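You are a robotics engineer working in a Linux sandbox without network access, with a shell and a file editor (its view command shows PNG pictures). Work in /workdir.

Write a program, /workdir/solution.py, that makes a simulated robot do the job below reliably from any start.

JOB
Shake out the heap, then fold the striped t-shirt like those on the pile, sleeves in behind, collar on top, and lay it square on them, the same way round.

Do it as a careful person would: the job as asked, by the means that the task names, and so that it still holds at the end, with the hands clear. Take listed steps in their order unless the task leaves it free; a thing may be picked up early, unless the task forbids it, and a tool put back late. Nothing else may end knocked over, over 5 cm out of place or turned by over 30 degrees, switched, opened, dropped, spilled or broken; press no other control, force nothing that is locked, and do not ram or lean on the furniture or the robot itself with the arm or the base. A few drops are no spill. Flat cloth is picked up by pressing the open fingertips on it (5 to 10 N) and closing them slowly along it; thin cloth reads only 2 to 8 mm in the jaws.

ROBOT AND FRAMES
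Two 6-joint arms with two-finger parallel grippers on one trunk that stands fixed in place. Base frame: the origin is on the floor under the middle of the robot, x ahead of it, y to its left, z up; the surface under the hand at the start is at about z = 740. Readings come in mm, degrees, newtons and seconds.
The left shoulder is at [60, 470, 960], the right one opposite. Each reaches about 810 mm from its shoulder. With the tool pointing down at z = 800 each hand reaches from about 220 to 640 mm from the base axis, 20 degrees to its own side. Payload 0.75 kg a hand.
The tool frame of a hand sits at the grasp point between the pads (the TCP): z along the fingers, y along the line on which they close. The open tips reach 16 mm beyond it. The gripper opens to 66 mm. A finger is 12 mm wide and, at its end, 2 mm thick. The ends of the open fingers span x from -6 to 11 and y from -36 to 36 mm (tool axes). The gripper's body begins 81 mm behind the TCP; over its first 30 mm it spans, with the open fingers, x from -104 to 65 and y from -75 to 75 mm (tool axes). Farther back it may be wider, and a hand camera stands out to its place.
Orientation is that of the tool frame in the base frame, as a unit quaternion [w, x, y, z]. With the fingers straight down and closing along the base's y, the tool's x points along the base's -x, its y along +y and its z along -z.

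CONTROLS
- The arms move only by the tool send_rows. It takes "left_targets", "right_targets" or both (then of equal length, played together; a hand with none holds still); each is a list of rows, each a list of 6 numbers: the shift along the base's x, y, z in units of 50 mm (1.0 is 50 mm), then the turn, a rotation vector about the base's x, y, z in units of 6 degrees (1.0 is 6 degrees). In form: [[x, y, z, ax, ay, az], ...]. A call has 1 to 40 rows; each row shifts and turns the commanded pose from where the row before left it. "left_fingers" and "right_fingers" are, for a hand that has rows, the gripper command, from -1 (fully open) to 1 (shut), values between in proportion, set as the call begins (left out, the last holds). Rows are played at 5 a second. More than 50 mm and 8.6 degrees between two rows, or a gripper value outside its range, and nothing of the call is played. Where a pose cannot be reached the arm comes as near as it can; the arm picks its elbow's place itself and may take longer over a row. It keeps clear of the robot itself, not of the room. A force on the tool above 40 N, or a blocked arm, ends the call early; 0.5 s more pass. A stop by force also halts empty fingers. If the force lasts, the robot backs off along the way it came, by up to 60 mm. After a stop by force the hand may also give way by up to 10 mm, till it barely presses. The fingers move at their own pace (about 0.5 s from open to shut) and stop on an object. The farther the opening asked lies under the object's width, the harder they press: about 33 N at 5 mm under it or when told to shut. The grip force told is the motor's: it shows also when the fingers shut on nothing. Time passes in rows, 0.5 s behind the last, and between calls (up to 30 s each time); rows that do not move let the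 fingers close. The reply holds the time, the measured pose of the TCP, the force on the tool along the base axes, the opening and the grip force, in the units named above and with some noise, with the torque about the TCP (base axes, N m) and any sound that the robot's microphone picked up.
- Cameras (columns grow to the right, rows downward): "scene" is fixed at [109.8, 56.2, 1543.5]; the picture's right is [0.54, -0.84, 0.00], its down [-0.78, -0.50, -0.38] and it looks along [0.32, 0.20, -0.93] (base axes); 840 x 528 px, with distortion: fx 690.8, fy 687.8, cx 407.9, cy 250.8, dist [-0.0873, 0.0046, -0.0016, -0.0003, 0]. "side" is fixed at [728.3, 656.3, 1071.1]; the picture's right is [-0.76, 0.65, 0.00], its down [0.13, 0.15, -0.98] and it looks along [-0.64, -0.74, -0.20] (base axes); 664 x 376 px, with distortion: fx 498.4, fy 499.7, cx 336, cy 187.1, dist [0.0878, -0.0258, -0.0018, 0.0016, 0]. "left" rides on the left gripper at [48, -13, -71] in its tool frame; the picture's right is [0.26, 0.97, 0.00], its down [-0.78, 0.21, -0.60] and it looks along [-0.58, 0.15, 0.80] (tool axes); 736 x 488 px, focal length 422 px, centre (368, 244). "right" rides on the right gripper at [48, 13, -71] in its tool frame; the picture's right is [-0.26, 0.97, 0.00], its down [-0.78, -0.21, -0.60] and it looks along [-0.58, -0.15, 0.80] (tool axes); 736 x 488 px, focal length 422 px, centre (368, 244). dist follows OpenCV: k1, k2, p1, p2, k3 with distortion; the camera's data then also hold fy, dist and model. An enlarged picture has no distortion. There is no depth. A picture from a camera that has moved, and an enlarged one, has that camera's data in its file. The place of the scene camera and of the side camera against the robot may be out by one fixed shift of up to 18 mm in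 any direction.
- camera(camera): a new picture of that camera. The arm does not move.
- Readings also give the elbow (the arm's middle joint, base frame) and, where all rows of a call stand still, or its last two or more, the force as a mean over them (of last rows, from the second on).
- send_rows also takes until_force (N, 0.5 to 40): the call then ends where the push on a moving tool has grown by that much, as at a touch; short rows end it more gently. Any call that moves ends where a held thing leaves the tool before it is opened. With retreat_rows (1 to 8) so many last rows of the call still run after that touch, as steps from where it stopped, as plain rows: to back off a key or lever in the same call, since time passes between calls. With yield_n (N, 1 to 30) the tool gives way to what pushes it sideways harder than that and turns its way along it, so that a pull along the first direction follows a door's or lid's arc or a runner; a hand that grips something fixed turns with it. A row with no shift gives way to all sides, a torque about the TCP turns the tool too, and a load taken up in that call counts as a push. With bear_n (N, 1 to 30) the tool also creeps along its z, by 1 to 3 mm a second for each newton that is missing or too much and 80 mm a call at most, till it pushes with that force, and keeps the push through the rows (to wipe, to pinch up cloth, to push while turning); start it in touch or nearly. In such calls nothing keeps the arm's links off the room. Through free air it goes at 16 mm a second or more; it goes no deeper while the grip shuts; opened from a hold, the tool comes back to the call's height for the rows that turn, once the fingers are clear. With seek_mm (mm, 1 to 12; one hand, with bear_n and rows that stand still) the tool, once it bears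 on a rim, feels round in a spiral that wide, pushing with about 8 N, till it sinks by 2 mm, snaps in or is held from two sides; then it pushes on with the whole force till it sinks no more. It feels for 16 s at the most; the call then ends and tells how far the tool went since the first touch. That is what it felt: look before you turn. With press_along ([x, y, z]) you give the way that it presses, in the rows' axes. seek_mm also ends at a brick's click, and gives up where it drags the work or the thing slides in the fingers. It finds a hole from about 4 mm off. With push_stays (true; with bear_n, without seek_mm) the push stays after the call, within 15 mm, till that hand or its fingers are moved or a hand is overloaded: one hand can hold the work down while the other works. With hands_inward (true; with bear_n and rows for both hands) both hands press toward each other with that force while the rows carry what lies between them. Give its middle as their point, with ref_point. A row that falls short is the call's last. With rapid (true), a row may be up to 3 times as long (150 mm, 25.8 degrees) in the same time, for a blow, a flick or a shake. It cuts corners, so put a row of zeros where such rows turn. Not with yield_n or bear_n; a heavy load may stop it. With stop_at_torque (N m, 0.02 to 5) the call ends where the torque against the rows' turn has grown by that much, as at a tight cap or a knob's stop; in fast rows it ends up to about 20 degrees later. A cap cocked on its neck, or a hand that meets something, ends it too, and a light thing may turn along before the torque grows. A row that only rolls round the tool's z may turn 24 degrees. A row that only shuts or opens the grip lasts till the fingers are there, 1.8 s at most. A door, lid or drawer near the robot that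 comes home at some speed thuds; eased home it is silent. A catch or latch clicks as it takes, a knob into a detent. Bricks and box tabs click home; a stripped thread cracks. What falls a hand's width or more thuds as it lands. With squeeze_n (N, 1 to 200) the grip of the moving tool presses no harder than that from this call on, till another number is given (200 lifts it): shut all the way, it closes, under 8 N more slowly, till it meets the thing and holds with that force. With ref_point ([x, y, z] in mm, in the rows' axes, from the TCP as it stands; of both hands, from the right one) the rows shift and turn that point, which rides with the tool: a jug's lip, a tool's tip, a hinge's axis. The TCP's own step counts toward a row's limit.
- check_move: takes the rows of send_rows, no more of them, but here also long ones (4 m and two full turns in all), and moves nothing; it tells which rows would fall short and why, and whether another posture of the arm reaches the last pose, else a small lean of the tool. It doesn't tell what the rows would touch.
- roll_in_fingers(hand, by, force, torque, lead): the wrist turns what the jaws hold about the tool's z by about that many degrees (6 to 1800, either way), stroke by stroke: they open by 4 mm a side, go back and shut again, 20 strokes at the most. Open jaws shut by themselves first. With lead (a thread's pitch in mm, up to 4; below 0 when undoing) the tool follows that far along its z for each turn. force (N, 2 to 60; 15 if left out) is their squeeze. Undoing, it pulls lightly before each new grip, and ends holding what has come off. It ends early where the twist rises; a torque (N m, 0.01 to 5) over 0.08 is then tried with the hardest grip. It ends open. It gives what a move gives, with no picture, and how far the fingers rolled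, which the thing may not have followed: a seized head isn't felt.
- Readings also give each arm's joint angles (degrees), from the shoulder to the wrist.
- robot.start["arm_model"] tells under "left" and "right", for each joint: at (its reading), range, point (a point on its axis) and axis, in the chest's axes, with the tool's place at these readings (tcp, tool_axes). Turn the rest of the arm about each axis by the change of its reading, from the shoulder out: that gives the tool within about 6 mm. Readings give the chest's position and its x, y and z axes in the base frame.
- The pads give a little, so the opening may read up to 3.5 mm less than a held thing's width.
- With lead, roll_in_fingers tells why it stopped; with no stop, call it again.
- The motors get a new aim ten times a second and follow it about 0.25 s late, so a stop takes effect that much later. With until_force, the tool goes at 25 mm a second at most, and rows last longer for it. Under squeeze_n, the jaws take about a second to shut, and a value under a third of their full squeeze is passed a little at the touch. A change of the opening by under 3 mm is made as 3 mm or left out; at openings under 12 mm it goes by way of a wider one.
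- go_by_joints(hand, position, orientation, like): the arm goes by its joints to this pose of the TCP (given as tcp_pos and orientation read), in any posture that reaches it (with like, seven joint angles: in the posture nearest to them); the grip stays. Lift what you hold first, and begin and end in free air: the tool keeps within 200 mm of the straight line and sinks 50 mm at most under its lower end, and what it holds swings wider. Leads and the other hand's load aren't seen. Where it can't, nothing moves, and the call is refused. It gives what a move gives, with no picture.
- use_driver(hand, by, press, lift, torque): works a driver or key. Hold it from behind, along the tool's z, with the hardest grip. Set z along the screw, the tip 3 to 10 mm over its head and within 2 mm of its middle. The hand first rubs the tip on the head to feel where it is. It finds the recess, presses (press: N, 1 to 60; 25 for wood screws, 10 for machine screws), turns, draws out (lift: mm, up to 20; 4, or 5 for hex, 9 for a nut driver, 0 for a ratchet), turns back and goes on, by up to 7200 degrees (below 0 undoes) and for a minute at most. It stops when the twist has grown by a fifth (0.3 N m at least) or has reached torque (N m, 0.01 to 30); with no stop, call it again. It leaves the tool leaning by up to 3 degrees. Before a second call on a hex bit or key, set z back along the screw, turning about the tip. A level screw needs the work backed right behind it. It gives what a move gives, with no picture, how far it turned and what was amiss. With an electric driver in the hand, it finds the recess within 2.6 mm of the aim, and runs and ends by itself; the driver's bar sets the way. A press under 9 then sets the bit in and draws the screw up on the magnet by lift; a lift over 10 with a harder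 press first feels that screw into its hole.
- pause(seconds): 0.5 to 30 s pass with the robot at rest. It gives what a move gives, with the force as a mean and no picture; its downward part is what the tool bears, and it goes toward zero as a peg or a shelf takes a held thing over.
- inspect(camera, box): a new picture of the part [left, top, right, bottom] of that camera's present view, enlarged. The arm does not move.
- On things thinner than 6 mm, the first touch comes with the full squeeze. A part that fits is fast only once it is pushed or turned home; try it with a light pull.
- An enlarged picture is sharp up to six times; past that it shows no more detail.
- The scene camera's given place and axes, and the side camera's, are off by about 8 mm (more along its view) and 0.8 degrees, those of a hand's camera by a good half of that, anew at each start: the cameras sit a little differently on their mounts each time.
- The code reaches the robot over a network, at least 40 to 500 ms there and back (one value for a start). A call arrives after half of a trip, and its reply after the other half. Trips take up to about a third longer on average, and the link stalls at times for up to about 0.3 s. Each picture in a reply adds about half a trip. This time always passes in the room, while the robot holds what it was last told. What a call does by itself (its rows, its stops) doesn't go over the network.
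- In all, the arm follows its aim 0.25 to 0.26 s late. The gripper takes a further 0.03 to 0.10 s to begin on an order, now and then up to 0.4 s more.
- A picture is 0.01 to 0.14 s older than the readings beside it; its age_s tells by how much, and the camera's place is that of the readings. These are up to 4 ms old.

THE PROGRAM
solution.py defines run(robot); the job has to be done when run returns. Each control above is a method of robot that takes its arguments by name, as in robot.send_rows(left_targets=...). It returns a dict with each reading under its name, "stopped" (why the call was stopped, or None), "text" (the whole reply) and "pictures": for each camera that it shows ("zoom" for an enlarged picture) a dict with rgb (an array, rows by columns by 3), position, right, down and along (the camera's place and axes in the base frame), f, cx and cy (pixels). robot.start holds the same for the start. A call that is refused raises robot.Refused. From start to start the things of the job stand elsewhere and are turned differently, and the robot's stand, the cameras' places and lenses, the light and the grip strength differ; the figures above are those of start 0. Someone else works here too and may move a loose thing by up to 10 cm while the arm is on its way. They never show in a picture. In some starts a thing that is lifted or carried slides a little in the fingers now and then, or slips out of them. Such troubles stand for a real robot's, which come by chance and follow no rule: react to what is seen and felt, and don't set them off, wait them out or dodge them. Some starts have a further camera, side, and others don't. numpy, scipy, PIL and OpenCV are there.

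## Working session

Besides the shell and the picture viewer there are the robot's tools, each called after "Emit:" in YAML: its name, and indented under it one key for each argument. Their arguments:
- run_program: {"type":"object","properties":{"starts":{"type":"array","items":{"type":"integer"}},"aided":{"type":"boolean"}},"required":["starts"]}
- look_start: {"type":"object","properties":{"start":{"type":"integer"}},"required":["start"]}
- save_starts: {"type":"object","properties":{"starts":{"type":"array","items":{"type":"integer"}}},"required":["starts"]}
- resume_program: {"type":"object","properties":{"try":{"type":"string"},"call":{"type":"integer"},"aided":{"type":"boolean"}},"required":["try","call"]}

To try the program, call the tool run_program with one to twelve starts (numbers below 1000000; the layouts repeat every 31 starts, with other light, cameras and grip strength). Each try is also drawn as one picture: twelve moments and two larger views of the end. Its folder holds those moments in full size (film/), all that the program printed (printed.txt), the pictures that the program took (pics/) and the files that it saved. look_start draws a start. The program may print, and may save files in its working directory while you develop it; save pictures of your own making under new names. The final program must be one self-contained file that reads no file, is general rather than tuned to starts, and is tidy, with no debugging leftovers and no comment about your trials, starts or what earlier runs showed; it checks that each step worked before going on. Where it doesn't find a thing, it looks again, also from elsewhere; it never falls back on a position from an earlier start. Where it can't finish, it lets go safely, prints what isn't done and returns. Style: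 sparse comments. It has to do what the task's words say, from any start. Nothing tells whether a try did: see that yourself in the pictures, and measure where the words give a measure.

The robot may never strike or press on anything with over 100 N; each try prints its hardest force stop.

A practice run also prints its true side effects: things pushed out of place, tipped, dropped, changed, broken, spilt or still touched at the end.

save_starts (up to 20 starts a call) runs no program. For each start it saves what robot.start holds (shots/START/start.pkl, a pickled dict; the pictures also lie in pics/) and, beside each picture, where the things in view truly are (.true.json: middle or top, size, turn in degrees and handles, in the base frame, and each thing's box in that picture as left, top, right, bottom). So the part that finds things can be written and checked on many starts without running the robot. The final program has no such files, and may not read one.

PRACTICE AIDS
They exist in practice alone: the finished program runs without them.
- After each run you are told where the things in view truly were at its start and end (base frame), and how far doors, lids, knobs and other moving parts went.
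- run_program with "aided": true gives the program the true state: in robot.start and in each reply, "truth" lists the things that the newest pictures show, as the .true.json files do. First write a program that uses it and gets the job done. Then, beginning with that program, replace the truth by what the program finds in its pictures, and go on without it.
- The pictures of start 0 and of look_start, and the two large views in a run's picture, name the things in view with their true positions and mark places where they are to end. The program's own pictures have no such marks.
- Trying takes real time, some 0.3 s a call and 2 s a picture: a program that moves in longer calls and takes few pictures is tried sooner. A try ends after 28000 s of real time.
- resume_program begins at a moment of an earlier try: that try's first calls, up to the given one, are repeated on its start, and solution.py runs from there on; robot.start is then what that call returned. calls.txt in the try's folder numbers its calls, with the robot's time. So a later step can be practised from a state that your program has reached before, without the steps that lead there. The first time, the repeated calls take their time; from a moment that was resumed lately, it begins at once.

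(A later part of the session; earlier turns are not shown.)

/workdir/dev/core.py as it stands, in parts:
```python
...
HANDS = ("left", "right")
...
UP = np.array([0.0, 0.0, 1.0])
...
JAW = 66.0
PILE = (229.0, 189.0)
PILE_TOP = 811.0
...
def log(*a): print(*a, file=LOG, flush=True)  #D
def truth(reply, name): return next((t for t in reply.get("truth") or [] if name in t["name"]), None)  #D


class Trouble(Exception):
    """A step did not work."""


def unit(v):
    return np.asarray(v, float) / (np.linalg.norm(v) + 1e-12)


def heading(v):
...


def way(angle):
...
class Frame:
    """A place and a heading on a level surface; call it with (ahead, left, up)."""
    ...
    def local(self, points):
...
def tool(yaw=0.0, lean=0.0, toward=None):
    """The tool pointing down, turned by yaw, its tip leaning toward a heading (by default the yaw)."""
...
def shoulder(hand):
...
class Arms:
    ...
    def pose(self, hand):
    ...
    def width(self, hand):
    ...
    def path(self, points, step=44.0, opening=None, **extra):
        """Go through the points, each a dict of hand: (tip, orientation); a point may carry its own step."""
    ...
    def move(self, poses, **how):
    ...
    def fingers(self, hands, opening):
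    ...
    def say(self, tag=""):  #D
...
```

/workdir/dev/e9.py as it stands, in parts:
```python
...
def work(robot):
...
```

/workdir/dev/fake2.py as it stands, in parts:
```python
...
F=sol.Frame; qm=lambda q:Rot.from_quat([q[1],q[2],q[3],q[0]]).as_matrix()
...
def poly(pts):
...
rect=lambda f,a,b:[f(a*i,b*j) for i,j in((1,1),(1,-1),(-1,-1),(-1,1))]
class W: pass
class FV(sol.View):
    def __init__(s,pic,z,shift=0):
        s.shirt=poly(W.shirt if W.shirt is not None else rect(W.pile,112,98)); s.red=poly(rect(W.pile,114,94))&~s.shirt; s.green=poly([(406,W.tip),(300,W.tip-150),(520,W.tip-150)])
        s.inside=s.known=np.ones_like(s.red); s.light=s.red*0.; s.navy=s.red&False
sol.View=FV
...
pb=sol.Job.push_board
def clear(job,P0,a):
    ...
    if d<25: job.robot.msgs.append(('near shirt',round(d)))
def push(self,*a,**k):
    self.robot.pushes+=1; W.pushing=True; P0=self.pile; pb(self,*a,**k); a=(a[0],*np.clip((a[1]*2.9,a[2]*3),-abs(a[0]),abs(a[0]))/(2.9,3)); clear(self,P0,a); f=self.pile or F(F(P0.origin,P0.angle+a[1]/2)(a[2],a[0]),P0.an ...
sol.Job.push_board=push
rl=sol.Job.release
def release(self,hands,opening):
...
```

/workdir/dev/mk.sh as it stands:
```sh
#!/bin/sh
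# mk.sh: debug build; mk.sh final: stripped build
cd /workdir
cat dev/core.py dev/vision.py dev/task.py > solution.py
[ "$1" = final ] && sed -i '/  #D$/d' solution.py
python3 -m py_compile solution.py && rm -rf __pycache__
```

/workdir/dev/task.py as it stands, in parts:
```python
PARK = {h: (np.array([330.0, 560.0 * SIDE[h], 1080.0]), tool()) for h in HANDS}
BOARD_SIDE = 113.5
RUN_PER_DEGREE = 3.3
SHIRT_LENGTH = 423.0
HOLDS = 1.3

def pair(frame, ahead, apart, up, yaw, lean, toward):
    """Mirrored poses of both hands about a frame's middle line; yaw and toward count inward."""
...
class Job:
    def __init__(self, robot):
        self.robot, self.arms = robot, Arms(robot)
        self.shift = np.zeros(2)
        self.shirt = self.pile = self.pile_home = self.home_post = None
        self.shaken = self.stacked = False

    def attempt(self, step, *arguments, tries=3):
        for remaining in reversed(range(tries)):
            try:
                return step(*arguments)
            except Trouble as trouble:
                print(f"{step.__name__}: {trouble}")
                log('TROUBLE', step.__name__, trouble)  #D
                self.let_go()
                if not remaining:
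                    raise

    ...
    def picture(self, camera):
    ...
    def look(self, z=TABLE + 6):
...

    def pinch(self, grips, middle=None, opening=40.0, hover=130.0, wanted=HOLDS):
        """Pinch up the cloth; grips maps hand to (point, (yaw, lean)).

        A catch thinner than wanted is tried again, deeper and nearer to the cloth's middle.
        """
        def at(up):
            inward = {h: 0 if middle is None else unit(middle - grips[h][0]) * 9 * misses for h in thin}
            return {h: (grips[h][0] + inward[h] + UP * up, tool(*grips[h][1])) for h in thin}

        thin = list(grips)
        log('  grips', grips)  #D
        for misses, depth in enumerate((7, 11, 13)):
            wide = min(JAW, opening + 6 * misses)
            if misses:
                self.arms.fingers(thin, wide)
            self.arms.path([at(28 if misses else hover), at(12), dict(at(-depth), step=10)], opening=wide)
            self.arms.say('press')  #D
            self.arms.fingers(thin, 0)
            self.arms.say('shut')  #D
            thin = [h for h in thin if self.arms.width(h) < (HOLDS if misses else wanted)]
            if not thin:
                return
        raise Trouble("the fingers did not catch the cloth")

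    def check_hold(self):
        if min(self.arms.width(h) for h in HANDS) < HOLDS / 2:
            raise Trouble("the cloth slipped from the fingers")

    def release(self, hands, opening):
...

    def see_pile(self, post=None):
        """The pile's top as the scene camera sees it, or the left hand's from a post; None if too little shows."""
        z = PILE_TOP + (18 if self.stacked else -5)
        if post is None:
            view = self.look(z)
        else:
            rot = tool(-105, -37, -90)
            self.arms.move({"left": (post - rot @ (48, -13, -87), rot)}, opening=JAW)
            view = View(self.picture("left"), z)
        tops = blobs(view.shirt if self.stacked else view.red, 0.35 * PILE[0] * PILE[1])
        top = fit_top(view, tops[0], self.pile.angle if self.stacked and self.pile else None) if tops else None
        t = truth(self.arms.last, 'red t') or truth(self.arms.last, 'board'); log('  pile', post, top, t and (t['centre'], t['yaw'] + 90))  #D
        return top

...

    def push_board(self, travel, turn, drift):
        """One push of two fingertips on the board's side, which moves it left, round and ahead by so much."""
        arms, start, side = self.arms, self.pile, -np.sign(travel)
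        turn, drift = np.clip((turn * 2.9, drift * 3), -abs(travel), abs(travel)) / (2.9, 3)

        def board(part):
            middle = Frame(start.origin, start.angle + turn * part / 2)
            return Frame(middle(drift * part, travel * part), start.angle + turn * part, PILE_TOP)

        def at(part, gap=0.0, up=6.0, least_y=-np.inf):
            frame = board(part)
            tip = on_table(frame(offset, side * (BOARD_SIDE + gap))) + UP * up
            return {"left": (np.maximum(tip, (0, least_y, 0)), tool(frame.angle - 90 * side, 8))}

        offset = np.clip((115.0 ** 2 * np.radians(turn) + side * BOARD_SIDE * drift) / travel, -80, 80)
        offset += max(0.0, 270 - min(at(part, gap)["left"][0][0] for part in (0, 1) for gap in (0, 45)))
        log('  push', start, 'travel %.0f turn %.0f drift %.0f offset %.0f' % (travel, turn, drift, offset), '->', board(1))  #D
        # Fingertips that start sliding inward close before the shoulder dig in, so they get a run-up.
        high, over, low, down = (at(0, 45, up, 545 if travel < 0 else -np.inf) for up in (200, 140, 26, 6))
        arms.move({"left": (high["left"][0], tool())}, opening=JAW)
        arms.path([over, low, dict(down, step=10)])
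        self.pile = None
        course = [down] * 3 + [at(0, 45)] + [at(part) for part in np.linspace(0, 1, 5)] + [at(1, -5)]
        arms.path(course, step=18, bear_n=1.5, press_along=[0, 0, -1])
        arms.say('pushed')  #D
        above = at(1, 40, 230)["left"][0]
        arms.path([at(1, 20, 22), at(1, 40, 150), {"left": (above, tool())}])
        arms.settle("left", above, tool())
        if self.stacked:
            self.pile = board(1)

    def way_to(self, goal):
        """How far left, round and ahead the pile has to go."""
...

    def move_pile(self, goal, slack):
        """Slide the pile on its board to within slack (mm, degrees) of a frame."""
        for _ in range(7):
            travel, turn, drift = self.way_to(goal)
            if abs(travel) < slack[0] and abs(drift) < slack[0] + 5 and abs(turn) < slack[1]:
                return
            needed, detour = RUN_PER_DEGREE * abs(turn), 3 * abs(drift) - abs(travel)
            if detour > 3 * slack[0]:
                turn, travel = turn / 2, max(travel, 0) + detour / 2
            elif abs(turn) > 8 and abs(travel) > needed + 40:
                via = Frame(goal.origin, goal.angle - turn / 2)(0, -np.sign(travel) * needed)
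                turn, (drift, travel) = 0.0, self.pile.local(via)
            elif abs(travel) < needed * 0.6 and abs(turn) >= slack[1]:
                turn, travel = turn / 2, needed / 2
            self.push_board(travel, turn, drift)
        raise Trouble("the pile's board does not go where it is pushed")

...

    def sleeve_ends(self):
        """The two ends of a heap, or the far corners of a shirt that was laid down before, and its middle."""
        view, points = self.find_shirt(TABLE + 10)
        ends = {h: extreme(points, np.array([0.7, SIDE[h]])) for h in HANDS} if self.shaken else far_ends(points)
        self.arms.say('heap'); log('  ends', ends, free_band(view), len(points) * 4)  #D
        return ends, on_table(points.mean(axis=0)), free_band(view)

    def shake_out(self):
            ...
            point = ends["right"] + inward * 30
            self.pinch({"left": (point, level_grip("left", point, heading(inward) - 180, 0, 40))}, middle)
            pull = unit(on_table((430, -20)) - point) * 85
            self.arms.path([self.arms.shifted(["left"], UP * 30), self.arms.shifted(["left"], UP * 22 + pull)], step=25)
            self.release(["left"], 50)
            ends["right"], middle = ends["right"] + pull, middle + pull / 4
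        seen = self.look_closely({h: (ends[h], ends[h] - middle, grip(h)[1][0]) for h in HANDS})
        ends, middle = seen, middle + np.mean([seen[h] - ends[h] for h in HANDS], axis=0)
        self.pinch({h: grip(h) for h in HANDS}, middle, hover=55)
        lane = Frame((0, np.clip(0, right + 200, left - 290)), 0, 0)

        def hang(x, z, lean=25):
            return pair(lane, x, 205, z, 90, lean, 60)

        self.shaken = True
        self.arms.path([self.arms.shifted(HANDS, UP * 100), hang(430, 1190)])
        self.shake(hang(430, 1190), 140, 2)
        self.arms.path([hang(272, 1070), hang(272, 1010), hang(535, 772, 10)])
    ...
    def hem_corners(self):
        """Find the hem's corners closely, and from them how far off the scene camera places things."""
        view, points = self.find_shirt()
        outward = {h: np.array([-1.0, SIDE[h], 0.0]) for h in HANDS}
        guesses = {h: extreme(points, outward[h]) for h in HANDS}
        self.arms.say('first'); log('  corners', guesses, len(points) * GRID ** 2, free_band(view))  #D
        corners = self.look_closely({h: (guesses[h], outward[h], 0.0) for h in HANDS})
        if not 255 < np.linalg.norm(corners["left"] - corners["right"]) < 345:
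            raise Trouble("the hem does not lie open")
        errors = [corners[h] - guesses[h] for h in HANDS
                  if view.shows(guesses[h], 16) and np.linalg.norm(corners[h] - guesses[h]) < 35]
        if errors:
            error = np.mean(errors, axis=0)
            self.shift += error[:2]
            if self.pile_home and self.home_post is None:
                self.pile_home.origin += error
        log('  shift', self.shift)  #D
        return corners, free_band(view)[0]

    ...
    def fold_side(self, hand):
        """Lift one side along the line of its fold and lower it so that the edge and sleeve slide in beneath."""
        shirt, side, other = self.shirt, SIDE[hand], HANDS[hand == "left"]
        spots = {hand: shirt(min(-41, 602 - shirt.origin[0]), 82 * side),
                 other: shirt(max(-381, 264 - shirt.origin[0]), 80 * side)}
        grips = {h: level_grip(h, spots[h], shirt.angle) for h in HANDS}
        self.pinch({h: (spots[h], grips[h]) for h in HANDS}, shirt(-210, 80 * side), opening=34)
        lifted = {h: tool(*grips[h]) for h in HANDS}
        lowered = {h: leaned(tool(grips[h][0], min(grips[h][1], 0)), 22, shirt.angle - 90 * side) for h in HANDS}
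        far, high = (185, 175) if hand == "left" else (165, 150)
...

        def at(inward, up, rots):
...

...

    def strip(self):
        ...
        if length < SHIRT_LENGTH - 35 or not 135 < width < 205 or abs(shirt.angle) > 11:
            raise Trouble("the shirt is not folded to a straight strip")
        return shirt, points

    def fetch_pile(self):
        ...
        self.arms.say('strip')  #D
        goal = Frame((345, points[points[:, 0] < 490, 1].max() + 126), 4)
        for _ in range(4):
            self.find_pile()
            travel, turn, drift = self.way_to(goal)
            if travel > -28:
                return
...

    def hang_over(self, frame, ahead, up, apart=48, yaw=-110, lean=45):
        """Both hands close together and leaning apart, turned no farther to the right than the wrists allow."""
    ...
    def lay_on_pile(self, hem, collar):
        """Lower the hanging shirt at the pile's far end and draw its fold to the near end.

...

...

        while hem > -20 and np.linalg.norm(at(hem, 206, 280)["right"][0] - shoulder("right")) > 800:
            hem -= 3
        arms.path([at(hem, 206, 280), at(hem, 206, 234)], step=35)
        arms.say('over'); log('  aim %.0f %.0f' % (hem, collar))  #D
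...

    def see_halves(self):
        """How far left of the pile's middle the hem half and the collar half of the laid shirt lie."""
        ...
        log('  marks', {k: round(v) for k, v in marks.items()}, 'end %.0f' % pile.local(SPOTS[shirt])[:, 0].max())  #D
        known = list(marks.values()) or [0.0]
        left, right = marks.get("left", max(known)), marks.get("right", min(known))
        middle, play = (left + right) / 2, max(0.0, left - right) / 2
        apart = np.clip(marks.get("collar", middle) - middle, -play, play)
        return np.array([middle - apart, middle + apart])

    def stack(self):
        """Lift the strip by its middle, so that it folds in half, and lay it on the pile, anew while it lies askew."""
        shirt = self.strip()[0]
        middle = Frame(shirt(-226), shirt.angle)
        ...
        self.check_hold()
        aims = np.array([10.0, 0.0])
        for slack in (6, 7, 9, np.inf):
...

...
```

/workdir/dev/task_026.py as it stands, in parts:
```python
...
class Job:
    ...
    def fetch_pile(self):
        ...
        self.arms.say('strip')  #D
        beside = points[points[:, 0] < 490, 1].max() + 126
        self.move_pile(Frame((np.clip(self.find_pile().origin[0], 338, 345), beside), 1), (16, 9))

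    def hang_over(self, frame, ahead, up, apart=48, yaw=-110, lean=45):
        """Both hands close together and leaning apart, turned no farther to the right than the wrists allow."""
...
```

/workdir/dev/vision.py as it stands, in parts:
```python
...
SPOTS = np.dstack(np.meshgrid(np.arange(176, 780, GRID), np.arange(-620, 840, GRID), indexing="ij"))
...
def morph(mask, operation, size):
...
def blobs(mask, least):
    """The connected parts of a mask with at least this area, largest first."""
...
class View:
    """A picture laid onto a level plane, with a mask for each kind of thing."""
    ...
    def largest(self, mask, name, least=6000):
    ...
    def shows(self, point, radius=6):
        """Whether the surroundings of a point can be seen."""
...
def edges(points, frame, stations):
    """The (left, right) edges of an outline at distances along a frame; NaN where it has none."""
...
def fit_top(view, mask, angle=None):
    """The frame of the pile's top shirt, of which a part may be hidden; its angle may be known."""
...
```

```bash
cd /workdir; cp dev/task.py dev/task_029.py; python3 - <<'E'
s=open('dev/task.py').read()
def rep(a,b,cnt=1):
    global s
    assert s.count(a)==cnt,(a,s.count(a))
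    s=s.replace(a,b)
def block(start,end,new):
    global s
    i=s.index(start); j=s.index(end,i) if end else len(s); s=s[:i]+new+s[j:]

rep("RUN_PER_DEGREE = 3.3\n","RUN_PER_DEGREE = 3.3\nRUN_PER_DRIFT = 4.3\n")
rep("self.shirt = self.pile = self.pile_home = self.home_post = None","self.shirt = self.pile = self.home = self.home_from_above = None")
rep("                if not remaining:\n","                if not remaining or isinstance(trouble, Mess):\n")
# pinch
block("    def pinch(self","    def check_hold",'''    def pinch(self, grips, middle=None, opening=40.0, hover=130.0, wanted=HOLDS, give=0.0):
        """Pinch up the cloth; grips maps hand to (point, (yaw, lean)).

        A catch thinner than wanted is tried again, deeper and nearer to the cloth's middle. With give, the press
        slants toward the shoulder, so that leaning fingertips do not wedge on the bare table.
        """
        def at(up):
            poses = {}
            for h in thin:
                point, grip = grips[h]
                inward = 0 if middle is None else unit(middle - point) * 9 * misses
                slant = way(heading(point - shoulder(h))) * give * min(up - 3, 9)
                poses[h] = (point + inward + slant + UP * up, tool(*grip))
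            return poses

        arms, thin = self.arms, list(grips)
        log('  grips', grips)  #D
        for misses, depth in enumerate((7, 11, 13)):
            wide = min(JAW, opening + 6 * misses)
            if misses:
                arms.fingers(thin, wide)
            try:
                arms.path([at(28 if misses else hover), at(12), dict(at(-depth), step=10)], opening=wide)
                arms.say('press')  #D
                arms.fingers(thin, 0)
            except Trouble:
                if any(np.linalg.norm(arms.pose(h)[0] - at(3)[h][0]) > 20 for h in thin):
                    raise
                arms.fingers(thin, 0)
            arms.say('shut')  #D
            thin = [h for h in thin if arms.width(h) < (HOLDS if misses else wanted)]
            if not thin:
                return
        raise Trouble("the fingers did not catch the cloth")

''')
# pile
block("    def see_pile(self","    def push_board",'''    def look_down(self, post, z):
        """The left hand's view straight down from a post over the table."""
        rot = tool(-105, -37, -90)
        self.arms.move({"left": (post - rot @ (48, -13, -87), rot)}, opening=JAW)
        return View(self.picture("left"), z)

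    def see_pile(self, post=None):
        """The pile's top as the scene camera sees it, or the left hand's from a post; None if too little shows."""
        z = PILE_TOP + (15 if self.stacked else -5)
        view = self.look(z) if post is None else self.look_down(post, z)
        tops = blobs(view.shirt if self.stacked else view.red, 0.35 * PILE[0] * PILE[1])
        top = fit_top(view, tops[0], self.pile.angle if self.stacked and self.pile else None) if tops else None
        t = truth(self.arms.last, 'red t') or truth(self.arms.last, 'board'); log('  pile', post, top, t and (t['centre'], t['yaw'] + 90))  #D
        return top

    def find_pile(self):
        """Look for the pile, with the hand too if need be."""
        self.pile = self.see_pile()
        if not self.pile:
            sightings = (self.see_pile(np.array([380.0, y, 1150.0])) for y in (520, 340, 680))
            rough = next(filter(None, sightings), None)
            self.pile = rough and self.see_pile(rough(up=280))
        if not self.pile:
            raise Trouble("the pile is not in sight")
        return self.pile

    def note_home(self):
        """Note where the pile stands before it is first pushed."""
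        if not self.home:
            self.home_from_above = self.see_pile(self.pile(up=280))
            if not self.home_from_above:
                raise Trouble("the pile is not where it was seen")
            self.home = self.pile

''')
block("        arms, start, side = self.arms, self.pile","        def at(part, gap",'''        self.note_home()
        arms, start, side = self.arms, self.pile, -np.sign(travel)
        most = abs(travel) / np.array([2.9, RUN_PER_DRIFT])
        turn, drift = np.clip((turn, drift), -most, most)
        steer = drift / 0.7  # the fingertips slip along the board a little

        def board(part, drift=steer):
            middle = Frame(start.origin, start.angle + turn * part / 2)
            return Frame(middle(drift * part, travel * part), start.angle + turn * part, PILE_TOP)

''')
rep("side * BOARD_SIDE * drift) / travel","side * BOARD_SIDE * steer) / travel")
rep("'->', board(1))  #D","'->', board(1, drift))  #D")
rep("self.pile = board(1)","self.pile = board(1, drift)")
block("    def move_pile(self","    def sleeve_ends",'''    def move_pile(self, goal):
        """Slide the pile on its board to a frame, by way of the left where it has to go far ahead or turn far."""
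        for _ in range(7):
            travel, turn, drift = self.way_to(goal)
            if abs(travel) < 15 and abs(drift) < 15 and abs(turn) < 10:
                return
            needed, detour = RUN_PER_DEGREE * abs(turn), RUN_PER_DRIFT * abs(drift) - abs(travel)
            if detour > RUN_PER_DRIFT * 12:
                turn, travel = turn / 2, max(travel, 0) + max(detour / 2, 45)
            elif abs(turn) > 8 and abs(travel) > needed + 40:
                via = Frame(goal.origin, goal.angle - turn / 2)(0, -np.sign(travel) * needed)
                turn, (drift, travel) = 0.0, self.pile.local(via)
            elif abs(travel) < needed * 0.6 and abs(turn) >= 10:
                turn, travel = turn / 2, needed / 2
            self.push_board(travel, turn, drift)
        raise Trouble("the pile's board does not go where it is pushed")

    def make_room(self):
        """Push the pile clear of the shirt, to a place from which it can be pushed in again near enough."""
        for _ in range(4):
            pile = self.find_pile()
            (x, y, _), needed = pile.origin, RUN_PER_DEGREE * abs(pile.angle)
            too_far = x + needed * np.radians(pile.angle) / 2 - (y - needed - 215) / RUN_PER_DRIFT - 345
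            if y > 350 and too_far < 20:
                return
            travel = max(385 - y, needed, min(too_far * RUN_PER_DRIFT / 2, 150))
            self.push_board(*self.way_to(Frame((min(x, 345), y + travel), 0)))
        raise Trouble("the pile's board does not go where it is pushed")

''')
# shake
rep("""        self.pinch({h: grip(h) for h in HANDS}, middle, hover=55)
""","""        self.pinch({h: grip(h) for h in HANDS}, middle, hover=55, give=0.6)
        apart = min(205, np.linalg.norm(ends["left"] - ends["right"]) / 2 - 5) if self.shaken else 205
""")
rep("return pair(lane, x, 205, z, 90, lean, 60)","return pair(lane, x, apart, z, 90, lean if apart > 110 else 38, 60)")
rep('raise Trouble("the hem does not lie open")','raise Mess("the hem does not lie open")')
rep('raise Trouble("the shirt is not folded to a straight strip")','raise Mess("the shirt is not folded to a straight strip")')
rep("""            error = np.mean(errors, axis=0)
            self.shift += error[:2]
            if self.pile_home and self.home_post is None:
                self.pile_home.origin += error
""","""            self.shift += np.mean(errors, axis=0)[:2]
""")
rep("602 - shirt.origin[0]), 82 * side)","602 - shirt.origin[0]), 78 * side)")
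rep("""        goal = Frame((345, points[points[:, 0] < 490, 1].max() + 126), 4)
        for _ in range(4):
            self.find_pile()
            travel, turn, drift = self.way_to(goal)
""","""        beside = points[points[:, 0] < 490, 1].max() + 126
        for _ in range(4):
            travel, turn, drift = self.way_to(Frame((np.clip(self.find_pile().origin[0], 330, 340), beside), 0))
""")
rep("""        while hem > -20 and np.linalg.norm(at(hem, 206, 280)["right"][0] - shoulder("right")) > 800:
            hem -= 3
        arms.path([at(hem, 206, 280), at(hem, 206, 234)], step=35)""","""        while hem > -45 and np.linalg.norm(at(hem, 206, 234)["right"][0] - shoulder("right")) > 797:
            hem -= 3
        arms.path([at(hem, 188, 280), at(hem, 206, 234)], step=35)""")
block("        known = list(marks.values())","    def stack(self)",'''        known = list(marks.values()) or [0.0]
        left, right = marks.get("left", max(known)), marks.get("right", min(known))
        middle, play = (left + right) / 2, max(0.0, (left - right) / 2 - 6)
        if len(known) < 2:  # one mark alone may only mean a narrow or a wide shirt
            middle -= np.clip(middle, -10, 10)
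        apart = np.clip(marks.get("collar", middle) - middle, -play, play)
        return np.array([middle - apart, middle + apart])

''')
block("        aims = np.array([10.0, 0.0])",None,'''        aims = np.zeros(2)
        for slack in (10, 11, 15, np.inf):
            self.lay_on_pile(*aims)
            off = self.see_halves()
            log('  off', off)  #D
            if abs(off).max() < slack:
                break
            aims = np.clip(aims - 0.8 * off, -30, 30)
            self.arms.path([self.hang_over(self.pile, -53, 55, 54, -95, 36), self.hang_over(self.pile, 20, 130)], step=35)
        self.stacked = True
        self.release(HANDS, 26)

    def lies_square(self):
        """Whether the folded shirt has the pile's size, covers it and shows its collar in the middle of the far end."""
        self.arms.move(PARK)
        self.arms.say('bundle'); self.picture('scene')  #D
        try: self.picture('side')  #D
        except self.robot.Refused: pass  #D
        view = self.look_down(self.pile(up=280), PILE_TOP + 15)
        shirt, collar, both = (self.pile.local(SPOTS[view.largest(mask, "folded shirt", 400)])
                               for mask in (view.shirt, view.navy, morph(view.shirt | view.red, cv2.MORPH_CLOSE, 14)))
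        (low, high), rim = (np.percentile(points, [0.1, 99.9], axis=0) for points in (shirt, both))
        ahead, left = collar.mean(axis=0) - (low + high) / 2
        log('BUNDLE', self.pile, 'size', high - low, 'bare', *(rim - (low, high)), 'collar %.0f %.0f' % (ahead, left), 'fill %.2f' % (len(shirt) * 4 / np.prod(high - low)))  #D
        return abs(high - low - PILE).max() < 25 and abs(rim - (low, high)).max() < 25 and ahead > 50 and abs(left) < 25

    def put_pile_back(self):
        """Push the pile to where it stood, as the left hand sees it from the same place as then."""
        for slack in (22, 28, 34):
            self.move_pile(self.home)
            seen = self.see_pile(self.home(up=280))
            if not seen:
                self.find_pile()
                continue
            off = seen.origin - self.home_from_above.origin
            self.pile = Frame(self.home.origin + off, seen.angle, PILE_TOP)
            log('  back', self.home, 'off', off)  #D
            if np.linalg.norm(off) < slack:
                self.arms.move(PARK)
                self.arms.say('end')  #D
                return
        raise Trouble("the pile's board does not go where it is pushed")

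    def fold_and_stack(self):
        self.attempt(self.make_room)
        self.attempt(self.shake_out)
        self.attempt(self.spread)
        for hand in HANDS:
            self.attempt(self.fold_side, hand, tries=2)
        self.attempt(self.fetch_pile, tries=4)
        self.attempt(self.stack, tries=2)


def run(robot):
    job = Job(robot)
    for _ in range(3):
        with suppress(Trouble):
            job.fold_and_stack()
        if job.stacked:
            break
    try:
        if not job.stacked:
            print("Not done: the shirt is not folded and on the pile.")
        elif not job.attempt(job.lies_square):
            print("Not done: the shirt is on the pile, but not square with its edges.")
    except Trouble as trouble:
        print(f"Not sure that the shirt lies square, as {trouble}.")
    try:
        if job.home:
            job.attempt(job.put_pile_back)
    except Trouble as trouble:
        print(f"Not done: the pile is not back in its place, as {trouble}.")
''')
open('dev/task.py','w').write(s)
s=open('dev/core.py').read()
rep('''    """A step did not work."""

''','''    """A step did not work."""


class Mess(Trouble):
    """The shirt has to be shaken out anew."""

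''')
open('dev/core.py','w').write(s)
s=open('dev/fake2.py').read()
block("def push(self","sol.Job.push_board=push",'''def push(self,*a,**k):
    self.note_home(); self.robot.pushes+=1; W.pushing=True; P0=self.pile; pb(self,*a,**k); a=(a[0],*np.clip((a[1]*2.9,a[2]*4.3),-abs(a[0]),abs(a[0]))/(2.9,4.3)); clear(self,P0,a); W.pushing=False
    e=np.random.randn(3)*(7,3,3); f=F(F(P0.origin,P0.angle+a[1]/2)(a[2]+e[0]+W.pile.origin[0]-P0.origin[0],a[0]+e[1]),P0.angle+a[1]+e[2]); W.pile=f; self.robot.track.append(W.pile)
''')
rep("s.navy=s.red&False","s.navy=poly(rect(F(W.pile(85),W.pile.angle),20,50))")
open('dev/fake2.py','w').write(s)
E
dev/mk.sh; time python3 dev/fake2.py 2>&1 | cut -c1-260 | head -80
```

```text
0 calls 66 t 169 (392,506 @6.0) [(398,477 @-2.4), (347,212 @2.7), (376,501 @13.1)]
1 calls 66 t 165 (331,319 @-22.0) [(336,388 @4.0), (343,217 @-0.7), (337,319 @-21.7)]
2 calls 61 t 153 (315,447 @6.0) [(340,212 @0.0), (307,446 @8.2)]
3 calls 83 t 222 (423,316 @-19.0) [(413,416 @0.3), (373,217 @1.8), (396,252 @-1.7), (442,367 @-13.9), (445,308 @-20.6), (455,370 @-20.7), (417,315 @-14.9)]
4 calls 75 t 188 (388,488 @-16.0) [(366,438 @0.6), (351,219 @1.5), (376,443 @0.7), (386,484 @-11.7)]
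5 calls 61 t 153 (375,437 @-5.0) [(339,218 @-1.3), (380,427 @-1.7)]
6 calls 70 t 179 (391,466 @17.0) [(389,416 @0.1), (345,211 @-4.0), (399,501 @4.2), (395,473 @16.2)]
7 calls 66 t 165 (376,262 @0.0) [(355,389 @4.8), (357,218 @-2.6), (367,262 @3.7)]
8 calls 61 t 153 (323,439 @2.0) [(331,215 @2.1), (317,436 @5.3)]
9 calls 61 t 151 (346,408 @-9.0) [(344,214 @-3.5), (343,407 @-8.0)]
10 calls 70 t 178 (383,439 @12.0) [(387,390 @2.4), (355,215 @-4.4), (387,384 @-3.5), (378,435 @12.9)]
11 calls 61 t 157 (328,597 @-5.0) [(334,221 @2.3), (324,594 @-2.8)]
12 calls 70 t 176 (364,334 @-24.0) [(368,414 @-1.5), (341,212 @-2.4), (353,263 @-2.8), (373,335 @-23.9)]
13 calls 70 t 177 (361,419 @11.0) [(361,371 @-1.0), (335,210 @-5.0), (377,360 @2.4), (367,411 @12.9)]
14 calls 84 t 220 (331,557 @-7.0) [(344,530 @-0.8), (337,214 @-0.1), (343,521 @-0.2), (351,554 @-9.1), (330,615 @-11.3), (310,560 @-8.3)]
15 calls 79 t 213 (391,564 @-17.0) [(389,506 @-0.3), (348,229 @2.3), (398,501 @9.0), (402,559 @-10.3), (398,631 @-16.1), (364,563 @-17.6)]
16 calls 61 t 155 (390,540 @0.0) [(351,217 @-0.9), (394,541 @-0.6)]
17 calls 61 t 153 (380,430 @0.0) [(345,212 @0.4), (387,433 @4.2)]
18 calls 75 t 187 (389,498 @-16.0) [(380,449 @-1.5), (346,216 @-2.2), (397,466 @0.1), (395,496 @-13.9)]
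19 calls 75 t 188 (338,477 @-12.0) [(345,431 @0.3), (349,217 @3.4), (334,419 @9.2), (337,476 @-9.7)]
20 calls 61 t 152 (399,424 @-9.0) [(353,213 @0.4), (409,427 @-7.4)]
21 calls 70 t 178 (382,465 @-30.0) [(361,375 @3.9), (344,212 @-2.1), (362,394 @-5.3), (374,465 @-31.7)]
22 calls 70 t 177 (337,427 @26.0) [(361,330 @3.2), (351,215 @-1.4), (364,334 @1.3), (337,420 @29.7)]
23 calls 79 t 210 (369,515 @-28.0) [(336,436 @4.9), (332,212 @2.4), (336,419 @4.7), (344,520 @-28.7), (373,556 @-24.7), (351,527 @-24.3)]
24 calls 66 t 166 (355,277 @0.0) [(350,387 @0.9), (354,216 @2.5), (356,275 @0.2)]
25 calls 61 t 152 (388,353 @0.0) [(354,211 @-1.9), (383,358 @1.0)]
26 calls 84 t 221 (364,568 @16.0) [(381,510 @2.9), (347,229 @5.3), (379,517 @6.5), (373,571 @14.2), (337,618 @18.4), (342,557 @19.2)]
27 calls 83 t 226 (398,440 @24.0) [(344,525 @-1.8), (344,213 @0.1), (372,548 @11.0), (396,476 @15.9), (411,443 @21.9), (371,488 @28.9), (397,432 @26.6)]
28 calls 74 t 195 (336,419 @29.0) [(343,215 @-0.1), (366,326 @4.1), (342,417 @27.0), (304,450 @29.3), (328,410 @32.5)]
29 calls 75 t 195 (405,305 @6.0) [(376,403 @-7.0), (378,380 @-1.6), (349,214 @-1.0), (381,393 @7.4), (396,297 @8.3)]
30 calls 66 t 168 (324,522 @-11.0) [(330,483 @-0.8), (340,210 @-3.2), (329,527 @-11.4)]
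real	1m53.282s
user	1m27.549s
sys	0m22.767s
```

```bash
cd /workdir; python3 - <<'E'
s=open('dev/task.py').read()
def rep(a,b,cnt=1):
    global s
    assert s.count(a)==cnt,(a,s.count(a))
    s=s.replace(a,b)
rep('''        for slack in (22, 28, 34):
            self.move_pile(self.home)
''','''        goal = self.home
        for slack in (22, 28, 34):
            self.move_pile(goal)
''')
rep('''            self.pile = Frame(self.home.origin + off, seen.angle, PILE_TOP)
''','''            self.pile = Frame((self.home.origin[0] + off[0], self.pile.origin[1]), seen.angle, PILE_TOP)
            goal = Frame(self.pile.origin - off, self.home.angle)
''')
open('dev/task.py','w').write(s)
E
dev/mk.sh; python3 dev/fake2.py 3 14 27
```

```text
3 calls 83 t 221 (423,316 @-19.0) [(421,424 @-2.3), (410,470 @2.2), (359,210 @7.5), (399,389 @-5.0), (434,444 @-13.9), (456,478 @-19.7), (434,317 @-23.2)]
14 calls 75 t 190 (331,557 @-7.0) [(324,529 @-4.8), (344,216 @4.2), (320,521 @5.0), (325,562 @-5.6)]
27 calls 74 t 194 (398,440 @24.0) [(341,518 @2.5), (338,215 @-2.0), (386,539 @10.3), (382,478 @11.0), (384,429 @21.8)]
```

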